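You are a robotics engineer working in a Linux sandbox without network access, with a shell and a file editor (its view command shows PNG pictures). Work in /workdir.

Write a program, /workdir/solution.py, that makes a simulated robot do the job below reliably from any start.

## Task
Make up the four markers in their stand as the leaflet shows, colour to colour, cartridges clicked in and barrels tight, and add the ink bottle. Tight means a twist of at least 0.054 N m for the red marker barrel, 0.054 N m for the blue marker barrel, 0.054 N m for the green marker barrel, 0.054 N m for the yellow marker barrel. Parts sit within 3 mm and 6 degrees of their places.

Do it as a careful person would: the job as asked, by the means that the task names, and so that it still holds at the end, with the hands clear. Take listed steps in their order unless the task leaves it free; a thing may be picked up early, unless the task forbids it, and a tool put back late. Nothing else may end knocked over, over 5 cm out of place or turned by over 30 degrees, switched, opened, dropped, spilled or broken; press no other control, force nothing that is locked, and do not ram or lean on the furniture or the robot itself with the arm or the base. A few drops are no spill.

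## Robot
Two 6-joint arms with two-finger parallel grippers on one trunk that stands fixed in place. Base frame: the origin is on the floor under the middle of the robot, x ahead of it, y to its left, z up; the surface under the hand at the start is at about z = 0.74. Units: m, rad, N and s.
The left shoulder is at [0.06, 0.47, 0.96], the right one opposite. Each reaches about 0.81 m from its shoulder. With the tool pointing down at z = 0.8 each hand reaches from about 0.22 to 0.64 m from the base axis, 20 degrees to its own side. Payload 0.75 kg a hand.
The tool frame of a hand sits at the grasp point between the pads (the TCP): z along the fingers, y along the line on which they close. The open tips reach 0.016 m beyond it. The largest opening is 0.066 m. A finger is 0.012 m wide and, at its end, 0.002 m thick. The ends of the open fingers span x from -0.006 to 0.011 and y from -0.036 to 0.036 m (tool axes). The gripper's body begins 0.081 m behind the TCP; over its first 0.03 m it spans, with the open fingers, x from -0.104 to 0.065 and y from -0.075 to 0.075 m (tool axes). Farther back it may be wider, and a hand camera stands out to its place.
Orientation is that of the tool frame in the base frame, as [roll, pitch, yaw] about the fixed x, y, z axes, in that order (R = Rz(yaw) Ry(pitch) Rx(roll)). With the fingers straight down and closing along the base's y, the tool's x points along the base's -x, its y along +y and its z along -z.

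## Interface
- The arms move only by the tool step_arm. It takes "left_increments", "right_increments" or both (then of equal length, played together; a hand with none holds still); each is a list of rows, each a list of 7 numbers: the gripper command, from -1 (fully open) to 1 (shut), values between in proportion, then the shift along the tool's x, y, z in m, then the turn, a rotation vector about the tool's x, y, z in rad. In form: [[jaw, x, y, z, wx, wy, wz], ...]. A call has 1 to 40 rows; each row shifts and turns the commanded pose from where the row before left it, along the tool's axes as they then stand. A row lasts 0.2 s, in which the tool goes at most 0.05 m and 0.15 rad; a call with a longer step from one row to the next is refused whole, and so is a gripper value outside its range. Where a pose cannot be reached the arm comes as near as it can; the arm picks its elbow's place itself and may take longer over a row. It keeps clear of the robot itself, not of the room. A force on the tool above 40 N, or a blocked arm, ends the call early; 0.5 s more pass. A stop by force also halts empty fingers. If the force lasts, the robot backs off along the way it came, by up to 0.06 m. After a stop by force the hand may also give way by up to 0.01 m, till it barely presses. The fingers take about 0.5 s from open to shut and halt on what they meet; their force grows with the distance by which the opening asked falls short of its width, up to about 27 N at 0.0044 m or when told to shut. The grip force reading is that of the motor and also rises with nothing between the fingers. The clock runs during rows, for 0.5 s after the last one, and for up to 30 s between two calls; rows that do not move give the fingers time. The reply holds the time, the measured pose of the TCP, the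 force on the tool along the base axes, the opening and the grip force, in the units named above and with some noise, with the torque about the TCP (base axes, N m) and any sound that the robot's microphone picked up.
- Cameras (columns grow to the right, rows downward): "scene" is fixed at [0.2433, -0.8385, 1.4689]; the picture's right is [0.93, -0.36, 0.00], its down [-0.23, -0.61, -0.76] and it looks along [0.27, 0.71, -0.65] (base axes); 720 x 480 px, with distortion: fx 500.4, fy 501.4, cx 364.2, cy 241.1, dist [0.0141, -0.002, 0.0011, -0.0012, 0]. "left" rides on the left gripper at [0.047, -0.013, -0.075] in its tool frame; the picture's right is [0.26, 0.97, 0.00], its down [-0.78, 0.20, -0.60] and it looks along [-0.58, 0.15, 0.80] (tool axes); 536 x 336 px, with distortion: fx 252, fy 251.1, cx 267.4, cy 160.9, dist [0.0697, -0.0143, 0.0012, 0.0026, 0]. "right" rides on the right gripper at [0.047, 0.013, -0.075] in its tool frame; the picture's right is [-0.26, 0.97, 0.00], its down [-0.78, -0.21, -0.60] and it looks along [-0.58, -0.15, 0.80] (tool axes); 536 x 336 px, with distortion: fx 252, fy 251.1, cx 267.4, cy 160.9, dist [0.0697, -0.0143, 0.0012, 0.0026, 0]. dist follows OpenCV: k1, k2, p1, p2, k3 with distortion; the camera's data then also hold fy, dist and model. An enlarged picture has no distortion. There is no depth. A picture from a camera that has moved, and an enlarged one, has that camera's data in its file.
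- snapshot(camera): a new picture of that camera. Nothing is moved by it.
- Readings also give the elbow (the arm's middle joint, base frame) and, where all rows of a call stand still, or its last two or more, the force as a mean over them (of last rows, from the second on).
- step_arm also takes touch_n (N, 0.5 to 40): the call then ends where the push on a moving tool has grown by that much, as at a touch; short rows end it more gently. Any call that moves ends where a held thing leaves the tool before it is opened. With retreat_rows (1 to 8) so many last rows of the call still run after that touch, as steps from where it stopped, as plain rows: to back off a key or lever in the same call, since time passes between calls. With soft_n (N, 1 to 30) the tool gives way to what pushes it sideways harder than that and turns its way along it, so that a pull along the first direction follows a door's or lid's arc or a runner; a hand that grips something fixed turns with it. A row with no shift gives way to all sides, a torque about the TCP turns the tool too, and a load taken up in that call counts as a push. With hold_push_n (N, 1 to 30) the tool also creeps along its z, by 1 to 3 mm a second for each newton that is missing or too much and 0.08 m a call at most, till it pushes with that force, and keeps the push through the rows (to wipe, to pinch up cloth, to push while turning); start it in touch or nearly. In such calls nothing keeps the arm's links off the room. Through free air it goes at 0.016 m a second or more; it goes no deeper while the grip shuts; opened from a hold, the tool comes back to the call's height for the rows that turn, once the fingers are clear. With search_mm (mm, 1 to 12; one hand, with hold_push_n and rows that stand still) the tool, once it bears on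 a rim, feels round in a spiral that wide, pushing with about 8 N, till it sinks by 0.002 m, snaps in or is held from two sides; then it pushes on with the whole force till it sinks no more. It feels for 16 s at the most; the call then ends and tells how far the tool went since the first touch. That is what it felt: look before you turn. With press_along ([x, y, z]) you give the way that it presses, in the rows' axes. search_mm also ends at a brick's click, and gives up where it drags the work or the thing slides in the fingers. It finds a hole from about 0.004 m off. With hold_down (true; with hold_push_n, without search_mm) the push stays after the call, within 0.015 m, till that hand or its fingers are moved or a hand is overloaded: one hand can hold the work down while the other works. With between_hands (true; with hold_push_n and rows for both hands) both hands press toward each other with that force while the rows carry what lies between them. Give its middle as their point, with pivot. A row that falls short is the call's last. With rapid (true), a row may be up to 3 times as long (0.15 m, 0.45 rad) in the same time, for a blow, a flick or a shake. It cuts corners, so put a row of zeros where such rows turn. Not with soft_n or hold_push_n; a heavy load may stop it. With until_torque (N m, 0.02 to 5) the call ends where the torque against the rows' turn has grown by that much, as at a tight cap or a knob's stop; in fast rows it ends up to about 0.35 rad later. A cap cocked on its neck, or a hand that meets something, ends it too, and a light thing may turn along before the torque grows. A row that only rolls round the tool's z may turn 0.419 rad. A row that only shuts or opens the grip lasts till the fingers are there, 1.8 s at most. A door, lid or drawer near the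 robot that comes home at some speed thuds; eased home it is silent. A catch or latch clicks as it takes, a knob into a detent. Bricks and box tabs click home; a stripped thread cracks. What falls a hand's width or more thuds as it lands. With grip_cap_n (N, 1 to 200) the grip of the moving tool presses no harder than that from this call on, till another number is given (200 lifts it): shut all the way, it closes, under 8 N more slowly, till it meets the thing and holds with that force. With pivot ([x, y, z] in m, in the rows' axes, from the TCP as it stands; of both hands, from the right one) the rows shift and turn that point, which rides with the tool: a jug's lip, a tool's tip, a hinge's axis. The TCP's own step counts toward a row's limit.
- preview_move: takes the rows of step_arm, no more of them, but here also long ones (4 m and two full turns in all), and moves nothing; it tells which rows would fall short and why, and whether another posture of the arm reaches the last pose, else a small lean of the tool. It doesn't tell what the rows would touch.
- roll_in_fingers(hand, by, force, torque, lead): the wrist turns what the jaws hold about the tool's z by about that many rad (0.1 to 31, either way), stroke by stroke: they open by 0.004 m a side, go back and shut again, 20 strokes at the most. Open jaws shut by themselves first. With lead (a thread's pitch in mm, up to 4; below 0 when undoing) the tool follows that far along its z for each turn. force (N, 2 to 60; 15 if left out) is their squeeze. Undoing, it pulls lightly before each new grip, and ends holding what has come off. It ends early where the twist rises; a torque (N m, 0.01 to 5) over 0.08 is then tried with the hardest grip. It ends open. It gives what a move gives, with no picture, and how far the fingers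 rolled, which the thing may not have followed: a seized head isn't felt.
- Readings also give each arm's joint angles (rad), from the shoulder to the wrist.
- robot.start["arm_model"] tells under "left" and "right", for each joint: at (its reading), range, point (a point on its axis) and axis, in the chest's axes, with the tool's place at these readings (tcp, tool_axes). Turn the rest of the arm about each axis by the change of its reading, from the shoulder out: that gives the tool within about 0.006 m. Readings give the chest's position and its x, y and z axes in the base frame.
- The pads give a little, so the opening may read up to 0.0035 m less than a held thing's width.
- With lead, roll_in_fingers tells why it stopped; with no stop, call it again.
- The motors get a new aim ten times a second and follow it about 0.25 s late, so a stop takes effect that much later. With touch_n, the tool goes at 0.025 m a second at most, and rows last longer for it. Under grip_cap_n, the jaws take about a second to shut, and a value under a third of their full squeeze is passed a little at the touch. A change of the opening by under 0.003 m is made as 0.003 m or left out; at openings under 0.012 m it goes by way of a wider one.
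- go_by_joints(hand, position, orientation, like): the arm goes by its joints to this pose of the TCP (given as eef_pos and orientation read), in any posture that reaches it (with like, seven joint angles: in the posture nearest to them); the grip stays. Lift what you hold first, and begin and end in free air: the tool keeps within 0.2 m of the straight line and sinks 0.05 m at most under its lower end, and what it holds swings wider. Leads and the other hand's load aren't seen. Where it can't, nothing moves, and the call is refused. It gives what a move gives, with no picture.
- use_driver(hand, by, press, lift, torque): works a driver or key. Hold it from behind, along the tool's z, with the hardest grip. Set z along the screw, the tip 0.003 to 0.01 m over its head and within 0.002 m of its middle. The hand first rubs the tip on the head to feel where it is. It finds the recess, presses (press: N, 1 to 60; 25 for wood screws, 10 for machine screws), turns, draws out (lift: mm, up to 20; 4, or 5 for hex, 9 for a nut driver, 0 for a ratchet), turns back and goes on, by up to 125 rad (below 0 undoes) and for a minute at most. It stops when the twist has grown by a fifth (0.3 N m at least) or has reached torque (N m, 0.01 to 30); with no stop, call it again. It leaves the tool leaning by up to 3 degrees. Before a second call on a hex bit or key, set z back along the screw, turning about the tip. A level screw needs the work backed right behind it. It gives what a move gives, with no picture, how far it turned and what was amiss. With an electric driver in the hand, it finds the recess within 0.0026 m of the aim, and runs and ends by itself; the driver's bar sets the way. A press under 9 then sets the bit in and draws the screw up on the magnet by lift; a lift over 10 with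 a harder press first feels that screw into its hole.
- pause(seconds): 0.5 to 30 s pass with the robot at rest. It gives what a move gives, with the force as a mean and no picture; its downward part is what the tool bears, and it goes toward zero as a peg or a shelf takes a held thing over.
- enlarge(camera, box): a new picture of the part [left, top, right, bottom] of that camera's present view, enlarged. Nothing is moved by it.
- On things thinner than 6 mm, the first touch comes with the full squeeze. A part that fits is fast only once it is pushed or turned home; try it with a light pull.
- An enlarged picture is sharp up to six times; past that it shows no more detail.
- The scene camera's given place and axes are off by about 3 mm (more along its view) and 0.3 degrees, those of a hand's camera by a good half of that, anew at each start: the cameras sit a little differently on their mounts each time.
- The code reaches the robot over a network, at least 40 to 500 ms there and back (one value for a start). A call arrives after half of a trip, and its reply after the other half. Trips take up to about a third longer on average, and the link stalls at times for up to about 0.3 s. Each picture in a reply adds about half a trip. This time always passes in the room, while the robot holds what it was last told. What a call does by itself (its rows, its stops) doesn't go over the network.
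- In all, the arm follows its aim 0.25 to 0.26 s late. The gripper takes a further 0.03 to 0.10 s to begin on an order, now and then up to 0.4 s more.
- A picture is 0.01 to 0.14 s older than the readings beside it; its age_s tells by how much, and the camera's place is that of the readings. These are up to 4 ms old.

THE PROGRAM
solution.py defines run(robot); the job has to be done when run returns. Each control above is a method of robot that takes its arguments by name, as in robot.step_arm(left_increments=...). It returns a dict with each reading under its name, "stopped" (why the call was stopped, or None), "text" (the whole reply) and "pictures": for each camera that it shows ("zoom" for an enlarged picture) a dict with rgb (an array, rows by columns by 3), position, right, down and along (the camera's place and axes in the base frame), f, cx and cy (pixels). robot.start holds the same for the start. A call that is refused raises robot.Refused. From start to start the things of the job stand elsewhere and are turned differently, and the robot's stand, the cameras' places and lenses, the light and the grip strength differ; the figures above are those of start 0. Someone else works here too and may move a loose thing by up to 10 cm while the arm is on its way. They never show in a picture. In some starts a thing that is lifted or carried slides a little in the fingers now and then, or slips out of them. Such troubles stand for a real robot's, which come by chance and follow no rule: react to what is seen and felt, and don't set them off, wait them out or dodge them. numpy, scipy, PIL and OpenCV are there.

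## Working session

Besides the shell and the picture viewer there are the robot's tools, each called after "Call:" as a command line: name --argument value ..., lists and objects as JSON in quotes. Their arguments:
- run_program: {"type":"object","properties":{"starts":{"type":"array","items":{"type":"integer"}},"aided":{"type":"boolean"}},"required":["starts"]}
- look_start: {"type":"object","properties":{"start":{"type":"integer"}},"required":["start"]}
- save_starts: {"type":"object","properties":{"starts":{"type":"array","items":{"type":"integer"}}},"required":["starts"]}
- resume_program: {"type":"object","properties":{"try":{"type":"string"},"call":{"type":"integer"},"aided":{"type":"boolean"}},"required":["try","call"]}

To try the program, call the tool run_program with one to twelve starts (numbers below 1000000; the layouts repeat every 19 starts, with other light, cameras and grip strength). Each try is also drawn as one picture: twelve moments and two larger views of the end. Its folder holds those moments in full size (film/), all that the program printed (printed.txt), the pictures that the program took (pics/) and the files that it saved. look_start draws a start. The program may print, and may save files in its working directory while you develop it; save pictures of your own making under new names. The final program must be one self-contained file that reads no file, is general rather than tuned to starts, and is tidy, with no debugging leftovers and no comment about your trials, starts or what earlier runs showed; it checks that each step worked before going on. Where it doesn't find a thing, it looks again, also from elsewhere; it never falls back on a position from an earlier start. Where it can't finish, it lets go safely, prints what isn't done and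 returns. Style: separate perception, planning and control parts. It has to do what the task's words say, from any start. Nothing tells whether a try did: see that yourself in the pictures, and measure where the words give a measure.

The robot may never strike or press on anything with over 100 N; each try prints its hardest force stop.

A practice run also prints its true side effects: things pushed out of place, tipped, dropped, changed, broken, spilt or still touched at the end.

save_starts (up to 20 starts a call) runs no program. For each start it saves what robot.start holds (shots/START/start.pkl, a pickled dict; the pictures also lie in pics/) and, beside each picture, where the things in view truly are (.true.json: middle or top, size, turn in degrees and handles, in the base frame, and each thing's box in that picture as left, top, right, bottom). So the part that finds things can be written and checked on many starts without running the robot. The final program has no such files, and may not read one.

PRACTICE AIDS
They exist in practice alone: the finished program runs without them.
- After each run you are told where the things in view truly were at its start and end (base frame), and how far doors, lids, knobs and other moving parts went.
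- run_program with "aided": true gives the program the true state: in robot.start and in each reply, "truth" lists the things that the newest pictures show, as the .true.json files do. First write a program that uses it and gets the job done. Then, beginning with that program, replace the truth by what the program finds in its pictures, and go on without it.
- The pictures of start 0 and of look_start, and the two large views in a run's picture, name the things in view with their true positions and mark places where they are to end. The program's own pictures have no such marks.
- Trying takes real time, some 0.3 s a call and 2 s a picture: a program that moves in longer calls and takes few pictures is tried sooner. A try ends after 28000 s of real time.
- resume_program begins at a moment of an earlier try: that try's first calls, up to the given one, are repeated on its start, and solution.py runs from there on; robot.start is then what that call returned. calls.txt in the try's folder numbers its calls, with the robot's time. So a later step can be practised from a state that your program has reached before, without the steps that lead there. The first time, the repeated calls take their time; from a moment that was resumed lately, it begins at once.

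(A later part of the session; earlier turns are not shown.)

Call:
run_program --starts '[12,17,0,11]' --aided true

```text
start 12: the program ran to its end; ended at 295 s after 151 calls; force stops 0; side effects: none; picture: runs/036_start12/film.png
truly, at the start (base frame, m): marker stand middle [0.587, -0.179, 0.76], turned 99.0 degrees; red nib unit middle [0.338, 0.095, 0.756], turned -58.0 degrees; blue nib unit middle [0.385, 0.093, 0.756], turned 179.0 degrees; green nib unit middle [0.417, 0.173, 0.756], turned 154.0 degrees; yellow nib unit middle [0.262, 0.179, 0.748], turned -18.0 degrees; ink bottle middle [0.524, -0.494, 0.779], turned 29.0 degrees; red ink cartridge middle [0.509, 0.123, 0.779], turned -92.0 degrees; red marker barrel middle [0.458, -0.525, 0.789], turned -82.0 degrees; blue ink cartridge middle [0.513, 0.238, 0.779], turned -92.0 degrees; blue marker barrel middle [0.446, -0.436, 0.789], turned -82.0 degrees; green ink cartridge middle [0.507, 0.065, 0.779], turned -92.0 degrees; green marker barrel middle [0.362, -0.447, 0.789], turned -82.0 degrees; yellow ink cartridge middle [0.511, 0.18, 0.779], turned -92.0 degrees; yellow marker barrel middle [0.374, -0.536, 0.789], turned -82.0 degrees; parts board middle [0.455, 0.155, 0.753], turned -92.0 degrees; parts board middle [0.471, -0.503, 0.752], turned -82.0 degrees
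truly, at the end (base frame, m): marker stand middle [0.349, -0.068, 0.76], turned 149.0 degrees; red nib unit middle [0.338, 0.095, 0.756], turned -58.0 degrees; blue nib unit middle [0.385, 0.093, 0.756], turned 179.0 degrees; green nib unit middle [0.417, 0.173, 0.756], turned 154.0 degrees; yellow nib unit middle [0.262, 0.179, 0.748], turned -18.0 degrees; ink bottle middle [0.524, -0.494, 0.779], turned 29.0 degrees; red ink cartridge middle [0.509, 0.123, 0.779], turned -92.0 degrees; red marker barrel middle [0.458, -0.525, 0.789], turned -82.0 degrees; blue ink cartridge middle [0.513, 0.238, 0.779], turned -92.0 degrees; blue marker barrel middle [0.446, -0.436, 0.789], turned -82.0 degrees; green ink cartridge middle [0.507, 0.065, 0.779], turned -92.0 degrees; green marker barrel middle [0.362, -0.447, 0.789], turned -82.0 degrees; yellow ink cartridge middle [0.511, 0.18, 0.779], turned -92.0 degrees; yellow marker barrel middle [0.374, -0.536, 0.789], turned -82.0 degrees; parts board middle [0.471, -0.503, 0.752], turned -82.0 degrees
True 3 front 0.24400000000000013 missing ['green ink cartridge'] 27

start 17: the program ran to its end; ended at 561 s after 267 calls; force stops 0; side effects: none; picture: runs/036_start17/film.png
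truly, at the start (base frame, m): marker stand middle [0.506, 0.02, 0.76], turned 2.0 degrees; red nib unit middle [0.426, 0.266, 0.756], turned -164.0 degrees; blue nib unit middle [0.434, 0.327, 0.756], turned -118.0 degrees; green nib unit middle [0.357, 0.445, 0.756], turned -47.0 degrees; yellow nib unit middle [0.503, 0.389, 0.756], turned -37.0 degrees; ink bottle middle [0.44, -0.252, 0.779], turned -5.0 degrees; red ink cartridge middle [0.564, 0.318, 0.779], turned -91.0 degrees; red marker barrel middle [0.507, -0.297, 0.789], turned -88.0 degrees; blue ink cartridge middle [0.565, 0.434, 0.779], turned -91.0 degrees; blue marker barrel middle [0.504, -0.207, 0.789], turned -88.0 degrees; green ink cartridge middle [0.563, 0.26, 0.779], turned -91.0 degrees; green marker barrel middle [0.419, -0.209, 0.789], turned -88.0 degrees; yellow ink cartridge middle [0.564, 0.376, 0.779], turned -91.0 degrees; yellow marker barrel middle [0.422, -0.299, 0.789], turned -88.0 degrees; parts board middle [0.509, 0.349, 0.753], turned -91.0 degrees; parts board middle [0.521, -0.276, 0.752], turned -88.0 degrees
truly, at the end (base frame, m): marker stand middle [0.452, -0.017, 0.76], turned -11.0 degrees; red nib unit middle [0.426, 0.266, 0.756], turned -164.0 degrees; green nib unit middle [0.357, 0.445, 0.756], turned -47.0 degrees; yellow nib unit middle [0.503, 0.389, 0.756], turned -37.0 degrees; ink bottle middle [0.44, -0.252, 0.779], turned -5.0 degrees; red marker barrel middle [0.507, -0.297, 0.789], turned -88.0 degrees; blue ink cartridge middle [0.565, 0.434, 0.779], turned -91.0 degrees; blue marker barrel middle [0.504, -0.207, 0.789], turned -88.0 degrees; green ink cartridge middle [0.563, 0.26, 0.779], turned -91.0 degrees; green marker barrel middle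 [0.419, -0.209, 0.789], turned -88.0 degrees; yellow ink cartridge middle [0.564, 0.376, 0.779], turned -91.0 degrees; yellow marker barrel middle [0.422, -0.299, 0.789], turned -88.0 degrees; parts board middle [0.509, 0.349, 0.753], turned -91.0 degrees; parts board middle [0.521, -0.276, 0.752], turned -88.0 degrees
False 8 front 0.30000000000000016 missing [] 35

start 0: the program ran to its end; ended at 303 s after 161 calls; force stops 0; side effects: none; picture: runs/036_start0/film.png
truly, at the start (base frame, m): marker stand middle [0.543, -0.091, 0.76], turned -55.0 degrees; red nib unit middle [0.335, 0.198, 0.748], turned 1.0 degrees; blue nib unit middle [0.473, 0.161, 0.756], turned -107.0 degrees; green nib unit middle [0.474, 0.299, 0.756], turned 130.0 degrees; yellow nib unit middle [0.331, 0.254, 0.748], turned -17.0 degrees; ink bottle middle [0.383, -0.433, 0.779], turned -154.0 degrees; red ink cartridge middle [0.561, 0.174, 0.779], turned -90.0 degrees; red marker barrel middle [0.527, -0.506, 0.789], turned -89.0 degrees; blue ink cartridge middle [0.561, 0.29, 0.779], turned -90.0 degrees; blue marker barrel middle [0.525, -0.416, 0.789], turned -89.0 degrees; green ink cartridge middle [0.561, 0.116, 0.779], turned -90.0 degrees; green marker barrel middle [0.44, -0.418, 0.789], turned -89.0 degrees; yellow ink cartridge middle [0.561, 0.232, 0.779], turned -90.0 degrees; yellow marker barrel middle [0.442, -0.508, 0.789], turned -89.0 degrees; parts board middle [0.506, 0.205, 0.753], turned -90.0 degrees
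truly, at the end (base frame, m): marker stand middle [0.434, -0.064, 0.76], turned -27.0 degrees; red nib unit middle [0.335, 0.198, 0.748], turned 1.0 degrees; blue nib unit middle [0.473, 0.161, 0.756], turned -107.0 degrees; green nib unit middle [0.474, 0.299, 0.756], turned 130.0 degrees; yellow nib unit middle [0.331, 0.254, 0.748], turned -17.0 degrees; ink bottle middle [0.383, -0.433, 0.779], turned -154.0 degrees; red ink cartridge middle [0.561, 0.174, 0.779], turned -90.0 degrees; red marker barrel middle [0.527, -0.506, 0.789], turned -89.0 degrees; blue ink cartridge middle [0.561, 0.29, 0.779], turned -90.0 degrees; blue marker barrel middle [0.525, -0.416, 0.789], turned -89.0 degrees; green ink cartridge middle [0.561, 0.116, 0.779], turned -90.0 degrees; green marker barrel middle [0.44, -0.418, 0.789], turned -89.0 degrees; yellow ink cartridge middle [0.561, 0.232, 0.779], turned -90.0 degrees; yellow marker barrel middle [0.442, -0.508, 0.789], turned -89.0 degrees; parts board middle [0.542, -0.486, 0.752], turned -89.0 degrees
True 4 front 0.30000000000000016 missing [] 36

start 11: the program ran to its end; ended at 228 s after 115 calls; force stops 0; side effects: none; picture: runs/036_start11/film.png
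truly, at the start (base frame, m): marker stand middle [0.55, -0.042, 0.76], turned -110.0 degrees; red nib unit middle [0.371, 0.232, 0.756], turned -160.0 degrees; blue nib unit middle [0.377, 0.322, 0.756], turned -16.0 degrees; green nib unit middle [0.403, 0.269, 0.756], turned 11.0 degrees; yellow nib unit middle [0.322, 0.25, 0.756], turned -128.0 degrees; ink bottle middle [0.493, -0.334, 0.779], turned -173.0 degrees; red ink cartridge middle [0.506, 0.221, 0.779], turned -91.0 degrees; red marker barrel middle [0.441, -0.372, 0.789], turned -88.0 degrees; blue ink cartridge middle [0.508, 0.337, 0.779], turned -91.0 degrees; blue marker barrel middle [0.437, -0.282, 0.789], turned -88.0 degrees; green ink cartridge middle [0.505, 0.163, 0.779], turned -91.0 degrees; green marker barrel middle [0.352, -0.286, 0.789], turned -88.0 degrees; yellow ink cartridge middle [0.507, 0.279, 0.779], turned -91.0 degrees; yellow marker barrel middle [0.356, -0.376, 0.789], turned -88.0 degrees; parts board middle [0.452, 0.253, 0.753], turned -91.0 degrees
truly, at the end (base frame, m): marker stand middle [0.358, -0.11, 0.76], turned -155.0 degrees; red nib unit middle [0.371, 0.232, 0.756], turned -160.0 degrees; blue nib unit middle [0.377, 0.322, 0.756], turned -16.0 degrees; green nib unit middle [0.403, 0.269, 0.756], turned 11.0 degrees; yellow nib unit middle [0.322, 0.25, 0.756], turned -128.0 degrees; ink bottle middle [0.493, -0.334, 0.779], turned -173.0 degrees; red ink cartridge middle [0.506, 0.221, 0.779], turned -91.0 degrees; red marker barrel middle [0.441, -0.372, 0.789], turned -88.0 degrees; blue ink cartridge middle [0.508, 0.337, 0.779], turned -91.0 degrees; blue marker barrel middle [0.437, -0.282, 0.789], turned -88.0 degrees; green ink cartridge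 middle [0.505, 0.163, 0.779], turned -91.0 degrees; green marker barrel middle [0.352, -0.286, 0.789], turned -88.0 degrees; yellow ink cartridge middle [0.507, 0.279, 0.779], turned -91.0 degrees; yellow marker barrel middle [0.356, -0.376, 0.789], turned -88.0 degrees; parts board middle [0.455, -0.352, 0.752], turned -88.0 degrees; parts board middle [0.452, 0.253, 0.753], turned -91.0 degrees
True 2 front 0.24800000000000014 missing [] 29
```

```bash
cd /workdir; for s in 12 17 0 11; do echo "== $s"; grep -v "stock" runs/036_start$s/log.txt | cut -c1-210; done; grep stock runs/036_start12/log.txt
```

```text
== 12
  35 calibrated [ 0.5815 -0.1793  1.732 ] [0.9 0.5 1.5 1.3 1.1 0.8 1.  0.5 0.8 0.5 1.6 0.8 0.8 1.2]
  60 front 0.24400000000000013 0.6856877475062517
SAVED survey call 60 143.6
60 stroke R recess [-0.173 -0.028  0.   ] lean 30 to [ 0.4694 -0.177   2.3831]
  67 down r [0.8, 0.9, 1.8] lag [-3, 10, 15, -5, -7, 4] w 0.0
  87 drag r [-0.7, 0.4, -5.6] lag [2, -24, 10, -4, 0, 4] w 0.0
  87 force [ 1.605  1.303 -4.   ] 
  93 locate v27 ([-63.9, -56.7, -1.3, -1.9, 0.9, -25.3], 0.98, 143) (([0.56, -0.18, 0.76], 111.0, 0), array([ 0.5548, -0.1798,  1.9417]))
93 stroke R recess [-0.149 -0.016  0.   ] lean 20 to [ 0.4501 -0.1654  2.4571]
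  98 down r [1.1, 1.2, 1.8] lag [-3, 11, 12, 2, -3, -2] w 0.0
  116 drag r [-0.5, 1.0, 7.3] lag [39, 7, 26, 8, 17, 7] w 0.0
  116 force [-5.93   -2.1912 -4.    ] 
  122 locate v28 ([-3.0, -3.7, 0.7, -1.1, -0.3, 5.0], 0.98, 431) (([0.46, -0.164, 0.76], 146.0, 0), array([ 0.4547, -0.1643,  2.5442]))
122 stroke R side [-0.16  0.02 -0.02] [-0.08   0.112  0.   ] lean 10 to [ 0.3619 -0.0684  2.6886]
  127 down r [-2.1, -0.9, -4.9] lag [3, 18, 0, -5, 6, 8] w 0.0
  144 drag r [-3.6, 4.2, 16.3] lag [81, 19, 14, 43, 19, 4] w 0.0
  144 force [-9.3277  0.1235 -0.    ] 
  150 locate v29 ([16.8, 7.3, -0.8, -0.5, 0.3, -5.0], 0.99, 397) (([0.349, -0.068, 0.76], 149.0, 0), array([ 0.3436, -0.0676,  2.6007]))
SAVED slid call 151 295.2
== 17
  36 calibrated [0.5079 0.0197 0.0395] [0.8 0.9 1.2 0.6 2.2 1.8 1.  1.7 1.  0.5 2.1 1.  1.8 2.2]
  61 front 0.30000000000000016 0.742599225968696
SAVED survey call 61 161.4
61 stroke L recess [-0.076 -0.083  0.   ] lean 40 to [ 0.4361 -0.0253 -0.3198]
  67 down l [0.8, -0.0, 4.0] lag [-1, 17, 12, 3, -12, -7] w 0.0007
   ! 75 stopped in row 2 (left hand) the arm was blocked (hand on something outside); the commanded pose is now the measured one
  75 drag l [59.4, 60.9, 9.8] lag [0, 26, 8, 0, 0, 0] w 0.0007
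  75 force [-3.6583 -3.0599 -4.    ] 
  82 locate v27 ([41.7, 47.4, 0.0, 0.2, 0.1, 16.3], 0.99, 464) (([0.489, 0.007, 0.76], -2.0, 0), array([ 0.4906,  0.0066, -0.0354]))
82 stroke L recess [-0.091 -0.085  0.   ] lean 40 to [ 0.4083 -0.037  -0.4401]
  89 down l [0.7, -0.3, 3.6] lag [2, 19, 8, 2, -5, -3] w 0.0
  104 drag l [-3.3, -2.9, 12.0] lag [130, 58, -1, 27, 1, 4] w 0.0
  104 force [-7.0345 -2.8549 -4.    ] 
  110 locate v28 ([32.7, 37.1, -0.9, 0.4, 0.3, 14.3], 0.99, 300) (([0.452, -0.017, 0.76], -11.0, 0), array([ 0.4537, -0.0174, -0.1911]))
110 stroke L side [-0.04  0.07 -0.02] [-0.045 -0.075  0.   ] lean 10 to [ 0.4204 -0.0844  0.0541]
  116 down l [8.7, -3.1, 20.6] lag [129, 53, 2, 25, -6, -3] w 0.0
  128 drag l [-1.5, -1.1, 19.6] lag [129, 61, -6, 34, 2, 4] w 0.0
  128 force [-8.1299 -0.058  -0.    ] 
  134 locate v29 ([36.5, 65.2, -0.6, 0.4, -0.1, -13.8], 0.98, 427) (([0.452, -0.017, 0.76], -11.0, 0), array([ 0.4532, -0.0173, -0.1875]))
134 stroke L side [-0.04  0.07 -0.02] [-0.045 -0.075  0.   ] lean 10 to [ 0.4202 -0.0844  0.0577]
  141 down l [7.6, -5.9, 24.4] lag [134, 60, 0, 26, -2, 4] w 0.0
  153 drag l [-1.1, -0.7, 19.1] lag [129, 58, -1, 33, -2, 3] w 0.0
  153 force [-8.2644  0.0631 -0.    ] 
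  159 locate v30 ([36.9, 65.1, -0.5, 0.6, -0.2, -14.1], 0.98, 425) (([0.452, -0.017, 0.76], -11.0, 0), array([ 0.4532, -0.0172, -0.1879]))
159 stroke L side [-0.04  0.07 -0.02] [-0.045 -0.075  0.   ] lean 10 to [ 0.4201 -0.0844  0.0573]
  166 down l [9.5, -3.3, 23.8] lag [130, 58, 3, 30, -9, -2] w 0.0004
  178 drag l [-1.9, -1.3, 19.4] lag [126, 59, -1, 36, -1, -3] w 0.0004
  178 force [-8.1577  0.1966 -0.    ] 
  184 locate v31 ([37.1, 65.1, -0.5, 0.4, -0.1, -14.0], 0.98, 425) (([0.452, -0.017, 0.76], -11.0, 0), array([ 0.4534, -0.0172, -0.1874]))
184 stroke L side [-0.04  0.07 -0.02] [-0.045 -0.075  0.   ] lean 10 to [ 0.4204 -0.0844  0.0578]
  191 down l [4.7, -4.3, 20.2] lag [133, 54, 14, 27, -12, 4] w 0.0
  203 drag l [-1.6, -0.9, 19.3] lag [128, 58, 1, 34, -4, 0] w 0.0
  203 force [-8.3048  0.1182 -0.    ] 
  209 locate v32 ([36.8, 65.1, -0.5, 0.8, -0.3, -14.0], 0.98, 421) (([0.452, -0.017, 0.76], -11.0, 0), array([ 0.4533, -0.0172, -0.1865]))
209 stroke L side [-0.04  0.07 -0.02] [-0.045 -0.075  0.   ] lean 10 to [ 0.4203 -0.0844  0.0588]
  216 down l [10.6, -2.1, 23.8] lag [134, 58, 5, 29, -12, 0] w 0.0
  228 drag l [-1.4, -0.3, 18.7] lag [129, 58, -1, 36, -2, -1] w 0.0
  228 force [-8.2428  0.0941 -0.    ] 
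  234 locate v33 ([36.6, 65.3, -0.6, 0.9, -0.2, -14.1], 0.97, 419) (([0.452, -0.017, 0.76], -11.0, 0), array([ 0.453 , -0.0171, -0.1865]))
234 stroke L side [-0.04  0.07 -0.02] [-0.045 -0.075  0.   ] lean 10 to [ 0.42   -0.0842  0.0587]
  241 down l [58.8, 49.1, 21.5] lag [129, 54, 18, 25, -11, 0] w 0.0
  260 drag l [-0.9, -0.2, 19.2] lag [131, 59, 0, 36, -1, 1] w 0.0
  260 force [-8.522   0.2377 -0.    ] 
  266 locate v34 ([37.2, 64.8, -0.6, 0.6, -0.2, -14.1], 0.98, 426) (([0.452, -0.017, 0.76], -11.0, 0), array([ 0.4533, -0.0174, -0.1881]))
SAVED slid call 267 560.5
== 0
  34 calibrated [ 0.546  -0.0889 -0.9445] [2.1 1.3 0.7 1.2 1.1 2.1 1.1 0.9 1.1 0.9 1.7 0.6 1.8 0.8]
  59 front 0.30000000000000016 0.7686537157424316
SAVED survey call 59 130.3
59 stroke L red [-0.137 -0.014  0.   ] lean 40 to [ 0.4382 -0.0725 -0.5373]
  63 down l [2.0, 0.2, 2.6] lag [1, 20, 3, 12, -15, -11] w 0.0
  78 drag l [0.9, -0.5, -4.3] lag [4, -24, 12, 18, -4, -14] w 0.0
  78 force [ 1.5659 -3.6246 -4.    ] 
  84 locate v27 ([95.1, 41.2, -1.1, 0.7, 0.0, -22.2], 1.0, 331) (([0.538, -0.088, 0.76], -54.0, 0), array([ 0.5409, -0.0858, -0.9241]))
84 stroke L red [-0.136 -0.017  0.   ] lean 30 to [ 0.4328 -0.0716 -0.5169]
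  89 down l [0.4, 0.6, 0.7] lag [5, 16, 10, -3, -9, 4] w 0.0
  104 drag l [-0.5, -0.2, -5.8] lag [4, -25, 4, 4, -1, 3] w 0.0
  104 force [ 1.5542 -3.5052 -4.    ] 
  110 locate v28 ([89.4, 41.7, -0.7, 0.9, -0.0, -20.9], 0.99, 343) (([0.527, -0.081, 0.76], -51.0, 0), array([ 0.5311, -0.0795, -0.8818]))
110 stroke L red [-0.123 -0.021  0.   ] lean 30 to [ 0.4332 -0.0706 -0.5055]
  115 down l [0.2, 0.8, 1.9] lag [3, 22, 8, 2, -8, 4] w 0.0009
  129 drag l [-0.3, 0.4, -5.5] lag [5, -24, 2, -4, -3, 6] w 0.0009
  129 force [ 1.6594 -3.5975 -4.    ] 
  135 locate v29 ([79.2, 39.4, 0.6, 0.4, 0.3, -19.2], 0.99, 399) (([0.518, -0.077, 0.76], -49.0, 0), array([ 0.5216, -0.0746, -0.8398]))
135 stroke L red [-0.11  -0.023  0.   ] lean 20 to [ 0.4341 -0.0702 -0.4956]
  141 down l [1.8, 0.7, 2.4] lag [2, 19, 6, 0, -2, 5] w 0.0
  154 drag l [-1.3, 0.3, 1.9] lag [41, -6, 9, 12, 9, 14] w 0.0
  154 force [-2.7695 -0.8639 -4.    ] 
  160 locate v30 ([-1.5, 8.2, -0.5, 1.3, -0.2, 2.1], 0.98, 385) (([0.434, -0.064, 0.76], -27.0, 0), array([ 0.4367, -0.0622, -0.4592]))
SAVED slid call 161 303.0
== 11
  35 calibrated [ 0.5515 -0.0449 -1.9262] [0.6 1.5 0.8 0.8 0.6 0.6 1.3 0.6 1.1 0.8 1.3 2.  0.9 1.2]
  60 front 0.24800000000000014 0.6771546355780897
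SAVED survey call 60 128.2
60 stroke R recess [-0.136 -0.023  0.   ] lean 0 to [ 0.4528 -0.09   -2.3345]
  67 down r [-0.8, 0.5, -0.1] lag [-4, 20, 3, 5, -1, -4] w 0.0004
  83 drag r [-1.1, 1.2, 6.2] lag [13, 4, 25, 9, 14, 2] w 0.0
  83 force [-4.8951 -3.4273 -4.    ] 
  89 locate v27 ([-1.2, 3.0, 1.0, 0.8, -0.4, -4.1], 1.0, 419) (([0.454, -0.089, 0.76], -138.0, 0), array([ 0.4559, -0.0913, -2.4065]))
89 stroke R recess [-0.112  0.006  0.   ] lean 20 to [ 0.3601 -0.1091 -2.679 ]
  94 down r [-0.3, -0.4, -0.4] lag [-2, 17, 11, 4, -10, -4] w 0.0
  108 drag r [-2.4, 0.8, 0.5] lag [16, -8, 18, 10, 10, -3] w 0.0
  108 force [-3.3548 -0.5864 -4.    ] 
  114 locate v28 ([1.6, 2.0, 1.2, 1.9, -0.2, -2.0], 0.99, 403) (([0.358, -0.11, 0.76], -155.0, 0), array([ 0.3596, -0.1116, -2.7148]))
SAVED slid call 115 228.1
  47 stock blue marker barrel 0.48 [ 0.44  -0.435  0.789] up [-6.  1.  0.]
  47 stock yellow marker barrel 0.43 [ 0.368 -0.538  0.789] up [-6. -2.  0.]
  47 stock green marker barrel 0.43 [ 0.357 -0.446  0.789] up [-5.  1.  0.]
  47 stock ink bottle 0.39 [ 0.518 -0.496  0.78 ] up [-6. -2.  0.]
  47 stock red marker barrel 0.33 [ 0.452 -0.527  0.789] up [-6. -2.  0.]
  60 stock blue ink cartridge 0.88 [0.507 0.238 0.779] up [-6.  0.  0.]
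  60 stock yellow ink cartridge 0.77 [0.505 0.179 0.779] up [-6. -1.  0.]
  60 stock red ink cartridge 0.71 [0.502 0.125 0.78 ] up [-7.  2.  1.]
  60 stock green nib unit 0.59 [0.411 0.173 0.756] lying [-6. -0.  0.]
  60 stock red nib unit 0.41 [0.333 0.095 0.756] lying [-5. -0.  0.]
  60 stock blue nib unit 0.35 [0.38  0.092 0.756] lying [-5. -1.  0.]
  60 stock yellow nib unit 0.31 [0.258 0.179 0.748] lying [-4.  0.  0.]
```

```bash
cd /workdir && wc -l src/*.py exp/base3.py && cat src/a_geom.py
```

```text
   255 src/a_geom.py
   175 src/b_edges.py
   194 src/c_shapes.py
   236 src/d_find.py
    63 src/e_calib.py
   513 src/f_plan.py
   167 src/f_shove.py
   268 src/g_control.py
   408 src/h_hand.py
   271 src/i_job.py
    64 exp/base3.py
  2614 total
import copy
import itertools
import math

import cv2
import numpy as np
from scipy import ndimage
from scipy.optimize import least_squares
from scipy.spatial import cKDTree
from scipy.spatial.transform import Rotation

# ======================================================================
# Geometry
# ======================================================================

EX, EY, EZ = np.eye(3)
DOWN = np.diag([-1.0, 1.0, -1.0])


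class Trouble(Exception):
    """A step didn't go as planned."""


def unit(v):
    v = np.asarray(v, float)
    return v / (np.linalg.norm(v, axis=-1, keepdims=True) + 1e-12)


def norm(v):
    return float(np.linalg.norm(v))


def wrap(angle, period=2 * math.pi):
    return (angle + period / 2) % period - period / 2


def rot(rotvec):
    return cv2.Rodrigues(np.asarray(rotvec, float).reshape(3, 1))[0]


def rotvec(R):
    return Rotation.from_matrix(R).as_rotvec()


def pose(R=None, p=None):
    T = np.eye(4)
    if R is not None:
        T[:3, :3] = R
    if p is not None:
        T[:3, 3] = p
    return T


def shift(x=0.0, y=0.0, z=0.0):
    return pose(p=[x, y, z])


def turned(T, angle):
    return T @ pose(rot(EZ * angle))


def raised(T, height):
    return shift(z=height) @ T


def backed(T, distance):
    return T @ shift(z=-distance)


def inv(T):
    return pose(T[:3, :3].T, -T[:3, :3].T @ T[:3, 3])


def apply(T, points):
    return np.asarray(points, float) @ T[:3, :3].T + T[:3, 3]


def twist(step):
    """Small motion (three shifts, then a rotation vector) as a pose."""
    return pose(rot(step[3:]), step[:3])


def untwist(T):
    return np.concatenate([T[:3, 3], rotvec(T[:3, :3])])


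def turn_between(a, b):
    """Shortest rotation that takes direction a to direction b."""
    a, b = unit(a), unit(b)
    axis = np.cross(a, b)
    return rot(unit(axis) * math.atan2(norm(axis), a @ b))


def heading(v):
    return math.atan2(v[1], v[0])


def flat(angle):
    return np.array([math.cos(angle), math.sin(angle), 0.0])


def ring(count, start=0.0):
    """Level directions, evenly spread."""
    angles = start + np.arange(count) * 2 * math.pi / count
    return np.column_stack([np.cos(angles), np.sin(angles), np.zeros(count)])


def angle_between(a, b):
    return math.acos(np.clip(unit(a) @ unit(b), -1, 1))


def pointing(azimuth, tilt=0.0, spin=0.0):
    """Tool orientation: the fingers tilted from straight down toward an azimuth, the camera behind them at no spin."""
    return rot(EZ * azimuth) @ rot(-EY * tilt) @ DOWN @ rot(EZ * spin)


class View:
    """One picture with its camera; `frame` is the camera's pose (x right, y down, z along)."""

    def __init__(self, picture):
        axes = np.array([picture["right"], picture["down"], picture["along"]], float).T
        u, _, vt = np.linalg.svd(axes)
        self.frame = pose(u @ vt, picture["position"])
        self.focal = np.array([picture["f"], picture.get("fy", picture["f"])], float)
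        self.centre = np.array([picture["cx"], picture["cy"]], float)
        self.dist = np.array(picture.get("dist", np.zeros(5)), float)
        self.rgb = np.asarray(picture["rgb"])[..., :3].astype(np.float32)
        self.size = np.array(self.rgb.shape[1::-1])
        self.hidden = np.zeros(self.rgb.shape[:2], np.float32)
        self.white = self.tool = self.joints = None
        self.maps = {}

    def project(self, points):
        """Pixels of points given in the camera's own axes."""
        depth = np.maximum(points[..., 2], 1e-3)
        x, y = points[..., 0] / depth, points[..., 1] / depth
        k1, k2, p1, p2, _ = self.dist
        r2 = np.minimum(x * x + y * y, 2.5)
        gain = 1 + k1 * r2 + k2 * r2 * r2
        xd = x * gain + 2 * p1 * x * y + p2 * (r2 + 2 * x * x)
        yd = y * gain + p1 * (r2 + 2 * y * y) + 2 * p2 * x * y
        return np.stack([xd, yd], -1) * self.focal + self.centre

    def pixels(self, points):
        """Pixels of points given in the frame that `frame` is given in."""
        return self.project(apply(inv(self.frame), points))

    def rays(self, pixels):
        K = np.array([[self.focal[0], 0, self.centre[0]], [0, self.focal[1], self.centre[1]], [0, 0, 1]])
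        pixels = np.asarray(pixels, float)
        xy = cv2.undistortPoints(pixels.reshape(-1, 1, 2), K, self.dist).reshape(-1, 2)
        rays = unit(np.column_stack([xy, np.ones(len(xy))])) @ self.frame[:3, :3].T
        return rays.reshape(pixels.shape[:-1] + (3,))

    def on_plane(self, pixels, height, normal=EZ):
        """Where the pixels' rays meet a plane whose normal points to the camera's side."""
        rays, origin = self.rays(pixels), self.frame[:3, 3]
        return origin + rays * ((height - origin @ normal) / np.minimum(rays @ normal, -1e-3))[..., None]

    def inside(self, pixels, margin=0.0):
        return np.all((pixels >= margin) & (pixels <= self.size - 1 - margin), axis=-1)

    def sample(self, pixels, image=None):
        image = self.rgb if image is None else image
        pixels = np.asarray(pixels, np.float32)
        grid = pixels.reshape(-1, 1, 2) if pixels.ndim == 2 else pixels
        values = cv2.remap(image, grid[..., 0], grid[..., 1], cv2.INTER_LINEAR, borderMode=cv2.BORDER_REPLICATE)
        return values.reshape(pixels.shape[:-1] + image.shape[2:])


class Kinematics:
    """One arm: waist, shoulder, elbow and a spherical wrist. Joint angles are always those that the robot reads.

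    `nominal` is the tool's pose as the robot believes it; `forward` and `inverse` deal in true poses, given the
    errors of the joints' zeros, of the arm's base and of the hand's seat on the wrist.
    """

    def __init__(self, model, chest):
        used = [0, 1, 3, 4, 5, 6]
        at = np.array(model["at"])[used]
        points = np.array(model["point"])[used] + chest
        self.limits = np.array(model["range"])[used]
        self.sense = float(np.sign(model["axis"][0][2]))
        self.shoulder = points[1]
        upper = points[2] - points[1]
        self.upper = norm(upper)
        self.fore = norm(points[4] - points[2])
        self.hand = norm(np.array(model["tcp"]) + chest - points[4])
        self.crank = math.atan2(upper @ flat(self.sense * at[0]), upper[2]) - at[1]
        self.set_errors(np.zeros(18))

    def set_errors(self, errors):
        self.errors, self.zero_error = errors, errors[:6]
        self.base = pose(p=self.shoulder) @ twist(errors[6:12]) @ pose(p=-self.shoulder)
        self.seat = twist(errors[12:])

    def chain(self, q):
        """Elbow, wrist, the six joint axes and the tool's pose of a faultless arm."""
        s = self.sense
        waist = rot(EZ * s * q[0])
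        elbow = self.shoulder + waist @ rot(EY * (q[1] + self.crank)) @ EZ * self.upper
        forearm = waist @ rot(EY * (q[1] + q[2]))
        wrist = elbow + forearm[:, 2] * self.fore
        rolled = forearm @ rot(EZ * s * q[3])
        R = rolled @ rot(EY * q[4]) @ rot(EZ * s * q[5])
        axes = np.array([s * EZ, waist[:, 1], waist[:, 1], s * forearm[:, 2], rolled[:, 1], s * R[:, 2]])
        return elbow, wrist, axes, pose(R, wrist + R[:, 2] * self.hand)

    def nominal(self, q):
        return self.chain(q)[3]

    def forward(self, q):
        return self.base @ self.nominal(q + self.zero_error) @ self.seat

    def jacobian(self, q, point=(0.0, 0.0, 0.0), true=True):
        elbow, wrist, axes, T = self.chain(q + self.zero_error * true)
        pivots = np.array([self.shoulder, self.shoulder, elbow, wrist, wrist, wrist])
        return np.vstack([np.cross(axes, apply(T, point) - pivots).T, axes.T])

    def shoulder_load(self, q):
        """Torque of the arm's weight about the shoulder, in N m."""
        elbow, wrist, axes, T = self.chain(q)
        moment = 0.93 * (elbow - self.shoulder) + 0.77 * (wrist - self.shoulder) + 0.32 * (T[:3, 3] - self.shoulder)
        return float(np.cross(moment, -9.81 * EZ) @ axes[1])

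    def inverse(self, T, margin=0.0):
        """Joint angles (elbow up, wrist bent down) for a tool pose, or None if they leave no such leeway."""
        s, T = self.sense, inv(self.base) @ T @ inv(self.seat)
        d = T[:3, 3] - T[:3, 2] * self.hand - self.shoulder
        bend = (d @ d - self.upper ** 2 - self.fore ** 2) / (2 * self.upper * self.fore)
        if abs(bend) > 1:
            return None
        bend = math.acos(bend)
        lean = math.atan2(math.hypot(d[0], d[1]), d[2]) - math.atan2(
            self.fore * math.sin(bend), self.upper + self.fore * math.cos(bend))
        W = (rot(EZ * heading(d)) @ rot(EY * (lean + bend))).T @ T[:3, :3]
        q = np.array([s * heading(d), lean - self.crank, bend + self.crank, s * math.atan2(W[1, 2], W[0, 2]),
                      math.acos(np.clip(W[2, 2], -1, 1)), s * math.atan2(W[2, 1], -W[2, 0])]) - self.zero_error
        return q if self.leeway(q) > margin else None

    def leeway(self, q):
        """How far the joints are from their ends, from a stretched elbow and from a straight wrist."""
        least = q + np.minimum(self.zero_error, 0)
        return min(*(q - self.limits[:, 0] - 0.03), *(self.limits[:, 1] - 0.03 - q),
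                   0.5 * (least[2] - self.crank - 0.15), least[4] - 0.15)

    def line(self, start, goal, step=0.02, turn=0.12):
        """Joint angles along a straight line of the tool."""
        move, spin = goal[:3, 3] - start[:3, 3], rotvec(start[:3, :3].T @ goal[:3, :3])
        count = max(1, math.ceil(max(norm(move) / step, norm(spin) / turn)))
        path = [self.inverse(pose(start[:3, :3] @ rot(spin * k / count), start[:3, 3] + move * k / count), -0.02)
                for k in range(1, count + 1)]
        if any(q is None for q in path):
            raise Trouble("a pose is out of reach")
        return path
```

```bash
cd /workdir && cat src/g_control.py
```

```text
# ======================================================================
# Control: one arm, with its joints' friction and zero errors made up for
# ======================================================================

STIFFNESS = np.array([43.0, 265.0, 227.0, 10.0, 37.0, 10.0])   # N m per rad
JOINT_STEP = np.array([0.07, 0.07, 0.09, 0.14, 0.14, 0.14])    # rad per row in free air
STILL = [0.0] * 6


class Link:
    """The robot's controls, with the newest readings and the sounds heard kept at hand."""

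    def __init__(self, robot):
        self.robot, self.state, self.heard = robot, robot.start, ""

    def call(self, control, **arguments):
        try:
            reply = getattr(self.robot, control)(**arguments)
        except self.robot.Refused as refusal:
            raise Trouble(f"{control} was refused ({refusal})") from refusal
        if "time_s" in reply:
            self.state = reply
        self.heard += str(reply.get("heard") or "")
        return reply


class Arm:
    """Moves one hand. All poses are true ones: the readings, corrected by the arm's calibration."""

    def __init__(self, link, name, kinematics):
        self.link, self.name, self.kin = link, name, kinematics
        self.lens = View(link.state["pictures"][name])
        self.given_mount = inv(self.read_pose()) @ self.lens.frame
        self.mount = self.given_mount
        self.white = None
        self.jaw = -1.0
        self.sense, self.free_excess = np.ones(6), np.zeros(6)
        self.aim, self.aim_known = self.read_joints(), False

    # ---- readings

    def reading(self, key):
        return self.link.state[f"{self.name}_{key}"]

    def read_pose(self):
        return pose(Rotation.from_euler("xyz", self.reading("orientation")).as_matrix(), self.reading("eef_pos"))

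    def read_joints(self, read=None):
        """The coarse joint readings, sharpened by the finer reading of the tool's pose."""
        q = np.array(self.reading("joint angles"), float)[[0, 1, 3, 4, 5, 6]]
        model, read = self.kin.nominal(q), self.read_pose() if read is None else read
        scale = np.array([1e4] * 3 + [2e3] * 3)
        gap = np.concatenate([read[:3, 3] - model[:3, 3], rotvec(read[:3, :3] @ model[:3, :3].T)]) * scale
        J = self.kin.jacobian(q, true=False) * scale[:, None]
        return q + np.linalg.solve(J.T @ J + np.eye(6) * 1e6, J.T @ gap)

    @property
    def joints(self):
        return self.read_joints()

    @property
    def tool(self):
        return self.kin.forward(self.joints)

    @property
    def opening(self):
        return float(self.reading("gripper_width"))

    def blank_view(self, tool):
        """What the camera would take in with the tool at a pose."""
        view = copy.copy(self.lens)
        view.frame = tool @ self.mount
        view.hidden = finger_mask(view, tool, self.opening)
        return view

    def look(self, at=None, zoom=1.0):
        """A picture of the hand's camera, enlarged about the points `at` if they are given."""
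        if at is None:
            picture = self.link.call("snapshot", camera=self.name)["pictures"][self.name]
        else:
            whole = self.blank_view(self.tool)
            pixels = whole.pixels(np.reshape(at, (-1, 3)))
            size = whole.size / np.clip(min(zoom, *(whole.size / (np.ptp(pixels, axis=0) + 1e-6))), 1.0, 6.0)
            corner = np.clip((pixels.min(0) + pixels.max(0) - size) / 2, 0, whole.size - size)
            box = [int(value) for value in (*corner, *(corner + size))]
            picture = self.link.call("enlarge", camera=self.name, box=box)["pictures"]["zoom"]
        view = View(picture)
        view.joints = self.read_joints(view.frame @ inv(self.given_mount))
        self.corrected(view)
        view.hidden = finger_mask(view, view.tool, self.opening)
        view.white = white_of(view) if self.white is None else self.white
        return view

    def corrected(self, view):
        """Place a picture's camera by the arm's present calibration."""
        view.tool = self.kin.forward(view.joints)
        view.frame = view.tool @ self.mount
        return view

    # ---- joint motion

    def friction(self, q):
        """Middle and half width of the band by which each joint's aim leads its reading."""
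        load = self.kin.shoulder_load(q)
        return (np.array([0, -1 - 2.7 * load, -7.5, 0, 0, 0]) / 1000,
                np.array([2.0, 10 + 1.4 * abs(load), 7.5, 3.2, 4.0, 3.0]) / 1000)

    def lead(self, q, sense):
        middle, half = self.friction(q)
        return middle + half * sense

    def excess(self):
        """By how much each joint lags behind its aim beyond what its friction explains."""
        middle, half = self.friction(self.joints)
        lag = self.aim - self.joints - middle
        return lag - np.clip(lag, -half, half)

    def strained(self):
        """Whether the joints lag more than they last did in free air, as when the hand bears on something."""
        return bool(np.any(np.abs(self.excess() - self.free_excess) > [0.015, 0.009, 0.009, 0.025, 0.02, 0.03]))

    def send(self, aims, rest=1, **options):
        """Play joint aims as rows, then rest. Returns whether the rows ran to their end."""
        rows, last, planned = [], self.kin.nominal(self.aim), self.aim
        for aim in aims:
            step = untwist(inv(last) @ self.kin.nominal(aim))
            change = np.abs(aim - planned)
            parts = int(max(norm(step[:3]) / 0.046, norm(step[3:]) / 0.142, change.max() / 0.142)) + 1
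            for k in range(1, parts + 1):
                following = self.kin.nominal(planned + (aim - planned) * k / parts)
                rows.append(untwist(inv(last) @ following).tolist())
                last = following
            planned = aim
        rows = [[self.jaw] + row for row in rows + [STILL] * rest]
        for first in range(0, len(rows), 40):
            reply = self.link.call("step_arm", **{f"{self.name}_increments": rows[first:first + 40]}, **options)
            if reply["stopped"] or "out of reach" in reply["text"]:
                self.lose_aim()
                return False
        self.aim = planned
        return True

    def lose_aim(self):
        """After a stop the commanded pose is only known to lie near the measured one."""
        self.aim, self.aim_known = self.read_joints(), False

    def reset_aim(self):
        """In free air, set the commanded pose to a known one where the hand stands."""
        self.sense = np.zeros(6)
        aim = self.read_joints() + self.lead(self.joints, self.sense)
        T = self.kin.nominal(aim)
        self.link.call("go_by_joints", hand=self.name, position=T[:3, 3].tolist(), like=np.insert(aim, 2, 0).tolist(),
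                       orientation=Rotation.from_matrix(T[:3, :3]).as_euler("xyz").tolist())
        self.aim, self.aim_known = aim, True

    def follow(self, path, rest=1, **options):
        """Run through joint angles, each joint's aim leading by its friction."""
        start, sense = self.joints, self.sense
        offset = self.aim - self.read_joints() - self.lead(start, sense)
        aims, anchor = [], start
        for q in path:
            moved = np.abs(q - anchor) > 0.0005
            sense, anchor = np.where(moved, np.sign(q - anchor), sense), np.where(moved, q, anchor)
            if self.aim_known:
                offset = offset * np.where((sense != self.sense) | (np.abs(q - start) > 0.03), 0.0, 1.0)
            aims.append(q + self.lead(q, sense) + offset)
        self.sense = sense
        return self.send(aims, rest, **options)

    def swing(self, *stations):
        """Go through free air by straight lines in the joints' angles."""
        if not self.aim_known:
            self.reset_aim()
        path = [self.joints]
        for q in stations:
            here, count = path[-1], int(np.abs((q - path[-1]) / JOINT_STEP).max()) + 1
            path += [here + (q - here) * k / count for k in range(1, count + 1)]
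        if not self.follow(path[1:]):
            raise Trouble(f"the {self.name} arm was stopped on its way")

    def glide(self, goal, step=0.02, **options):
        """Move the tool along a straight line."""
        return self.follow(self.kin.line(self.tool, goal, step), **options)

    def settle(self, goal, point=(0.0, 0.0, 0.0), tolerance=(0.0008, 0.0008, 0.0015), turn=0.02, tries=5, free=True):
        """Nudge the joints that serve best until a point of the tool is at its goal. Returns what is left.

        Unless the hand is known to be `free`, it gives up on feeling something in its way.
        """
        scale = 1 / np.concatenate([tolerance, np.full(3, turn)])
        for attempt in range(tries + 1):
            q = self.joints
            T = self.kin.forward(q)
            gap = np.concatenate([apply(goal, point) - apply(T, point), rotvec(goal[:3, :3] @ T[:3, :3].T)])
            there = max(norm(gap[:2] * scale[:2]), abs(gap[2] * scale[2]), norm(gap[3:]) / turn) < 1
            if free:
                self.free_excess = self.excess()
            if there or attempt == tries or self.strained():
                return gap[:3]
            J = self.kin.jacobian(q, point) * scale[:, None]
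            step = best_nudge(J, gap * scale, self.sense, self.friction(q)[1])
            sense = np.where(step != 0, np.sign(step), self.sense)
            self.send([self.aim + step + 0.8 * (self.lead(q, sense) - self.lead(q, self.sense))])
            self.sense = sense

    def push(self, force, point, steps=4, rest=1):
        """Bear on what the tool touches at a point with a force, by aiming each joint beyond where it stands."""
        q = self.joints
        torque = self.kin.jacobian(q, point)[:3].T @ force
        self.sense = np.where(np.abs(torque) > 0.002 * STIFFNESS, np.sign(torque), 0.0)
        goal = q + self.lead(q, self.sense) + torque / STIFFNESS
        return self.send([self.aim + (goal - self.aim) * (k + 1) / steps for k in range(steps)], rest)

    def feel(self, direction, force, rows=3, **options):
        """Let the robot press along a direction by its own sense of force; returns its account of that."""
        reply = self.link.call("step_arm", **{f"{self.name}_increments": [[self.jaw] + STILL] * rows}, hold_push_n=force,
                               press_along=(self.tool[:3, :3].T @ direction).tolist(), **options)
        self.lose_aim()
        return reply["text"]

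    def drag(self, goal, point, press):
        """Take a point of the tool along a straight line against a drag, learning on the way what force that takes."""
        force, last, path = -EZ * press, self.joints, self.kin.line(self.tool, goal, 0.01)
        for q in path + path[-1:]:
            self.sense = np.where(np.abs(q - last) > 0.0005, np.sign(q - last), self.sense)
            J = self.kin.jacobian(q, point)[:3]
            aim, last = q + self.lead(q, self.sense) + J.T @ force / STIFFNESS, q
            if not self.send([(self.aim + aim) / 2, aim], 0) or norm(force) > 22:
                break
            gap = apply(self.kin.forward(q), point) - apply(self.tool, point)
            force[:2] += np.clip(0.6 * np.linalg.solve((J / STIFFNESS @ J.T)[:2, :2], gap[:2]), -4, 4)
        dbg("drag", self, goal);dbg("force", force)
        self.relax()

    def roll(self, angle, step, rest=1, **options):
        """Turn the last joint alone, clockwise as seen along the fingers. Returns whether it went all the way."""
        aim, count = self.aim + np.eye(6)[5] * self.kin.sense * angle, int(abs(angle) / step) + 1
        self.sense[5] = np.sign(self.kin.sense * angle)
        return self.send([self.aim + (aim - self.aim) * (k + 1) / count for k in range(count)], rest, **options)

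    def twist_felt(self):
        """The torque that the last joint's motor gives, clockwise as seen along the fingers."""
        return -float(np.array(self.reading("ft_torque")) @ self.read_pose()[:3, 2])

    def relax(self, steps=3):
        """Take the strain out of the joints, leaving the hand where it is."""
        return self.push(np.zeros(3), PAD, steps)

    def grip(self, opening, rest=1, **options):
        self.jaw = float(np.clip(1 - 2 * opening / FULL_OPENING, -1, 1))
        return self.send([], rest, **options)


def best_nudge(J, gap, sense, band):
    """The joint steps that close a gap best, given that each joint moved, and more so one reversed, lands unsurely."""
    best, lowest = np.zeros(6), math.inf
    for used in itertools.product((False, True), repeat=6):
        used = np.array(used)
        if used.any():
            step = np.zeros(6)
            step[used] = np.linalg.solve(J[:, used].T @ J[:, used] + np.eye(used.sum()) * 400, J[:, used].T @ gap)
            unsure = used * (0.0015 + 0.2 * band * (step * sense < 0))
            cost = np.sum((J @ step - gap) ** 2) + np.sum((J * unsure) ** 2)
            if cost < lowest:
                best, lowest = step, cost
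    return best
```

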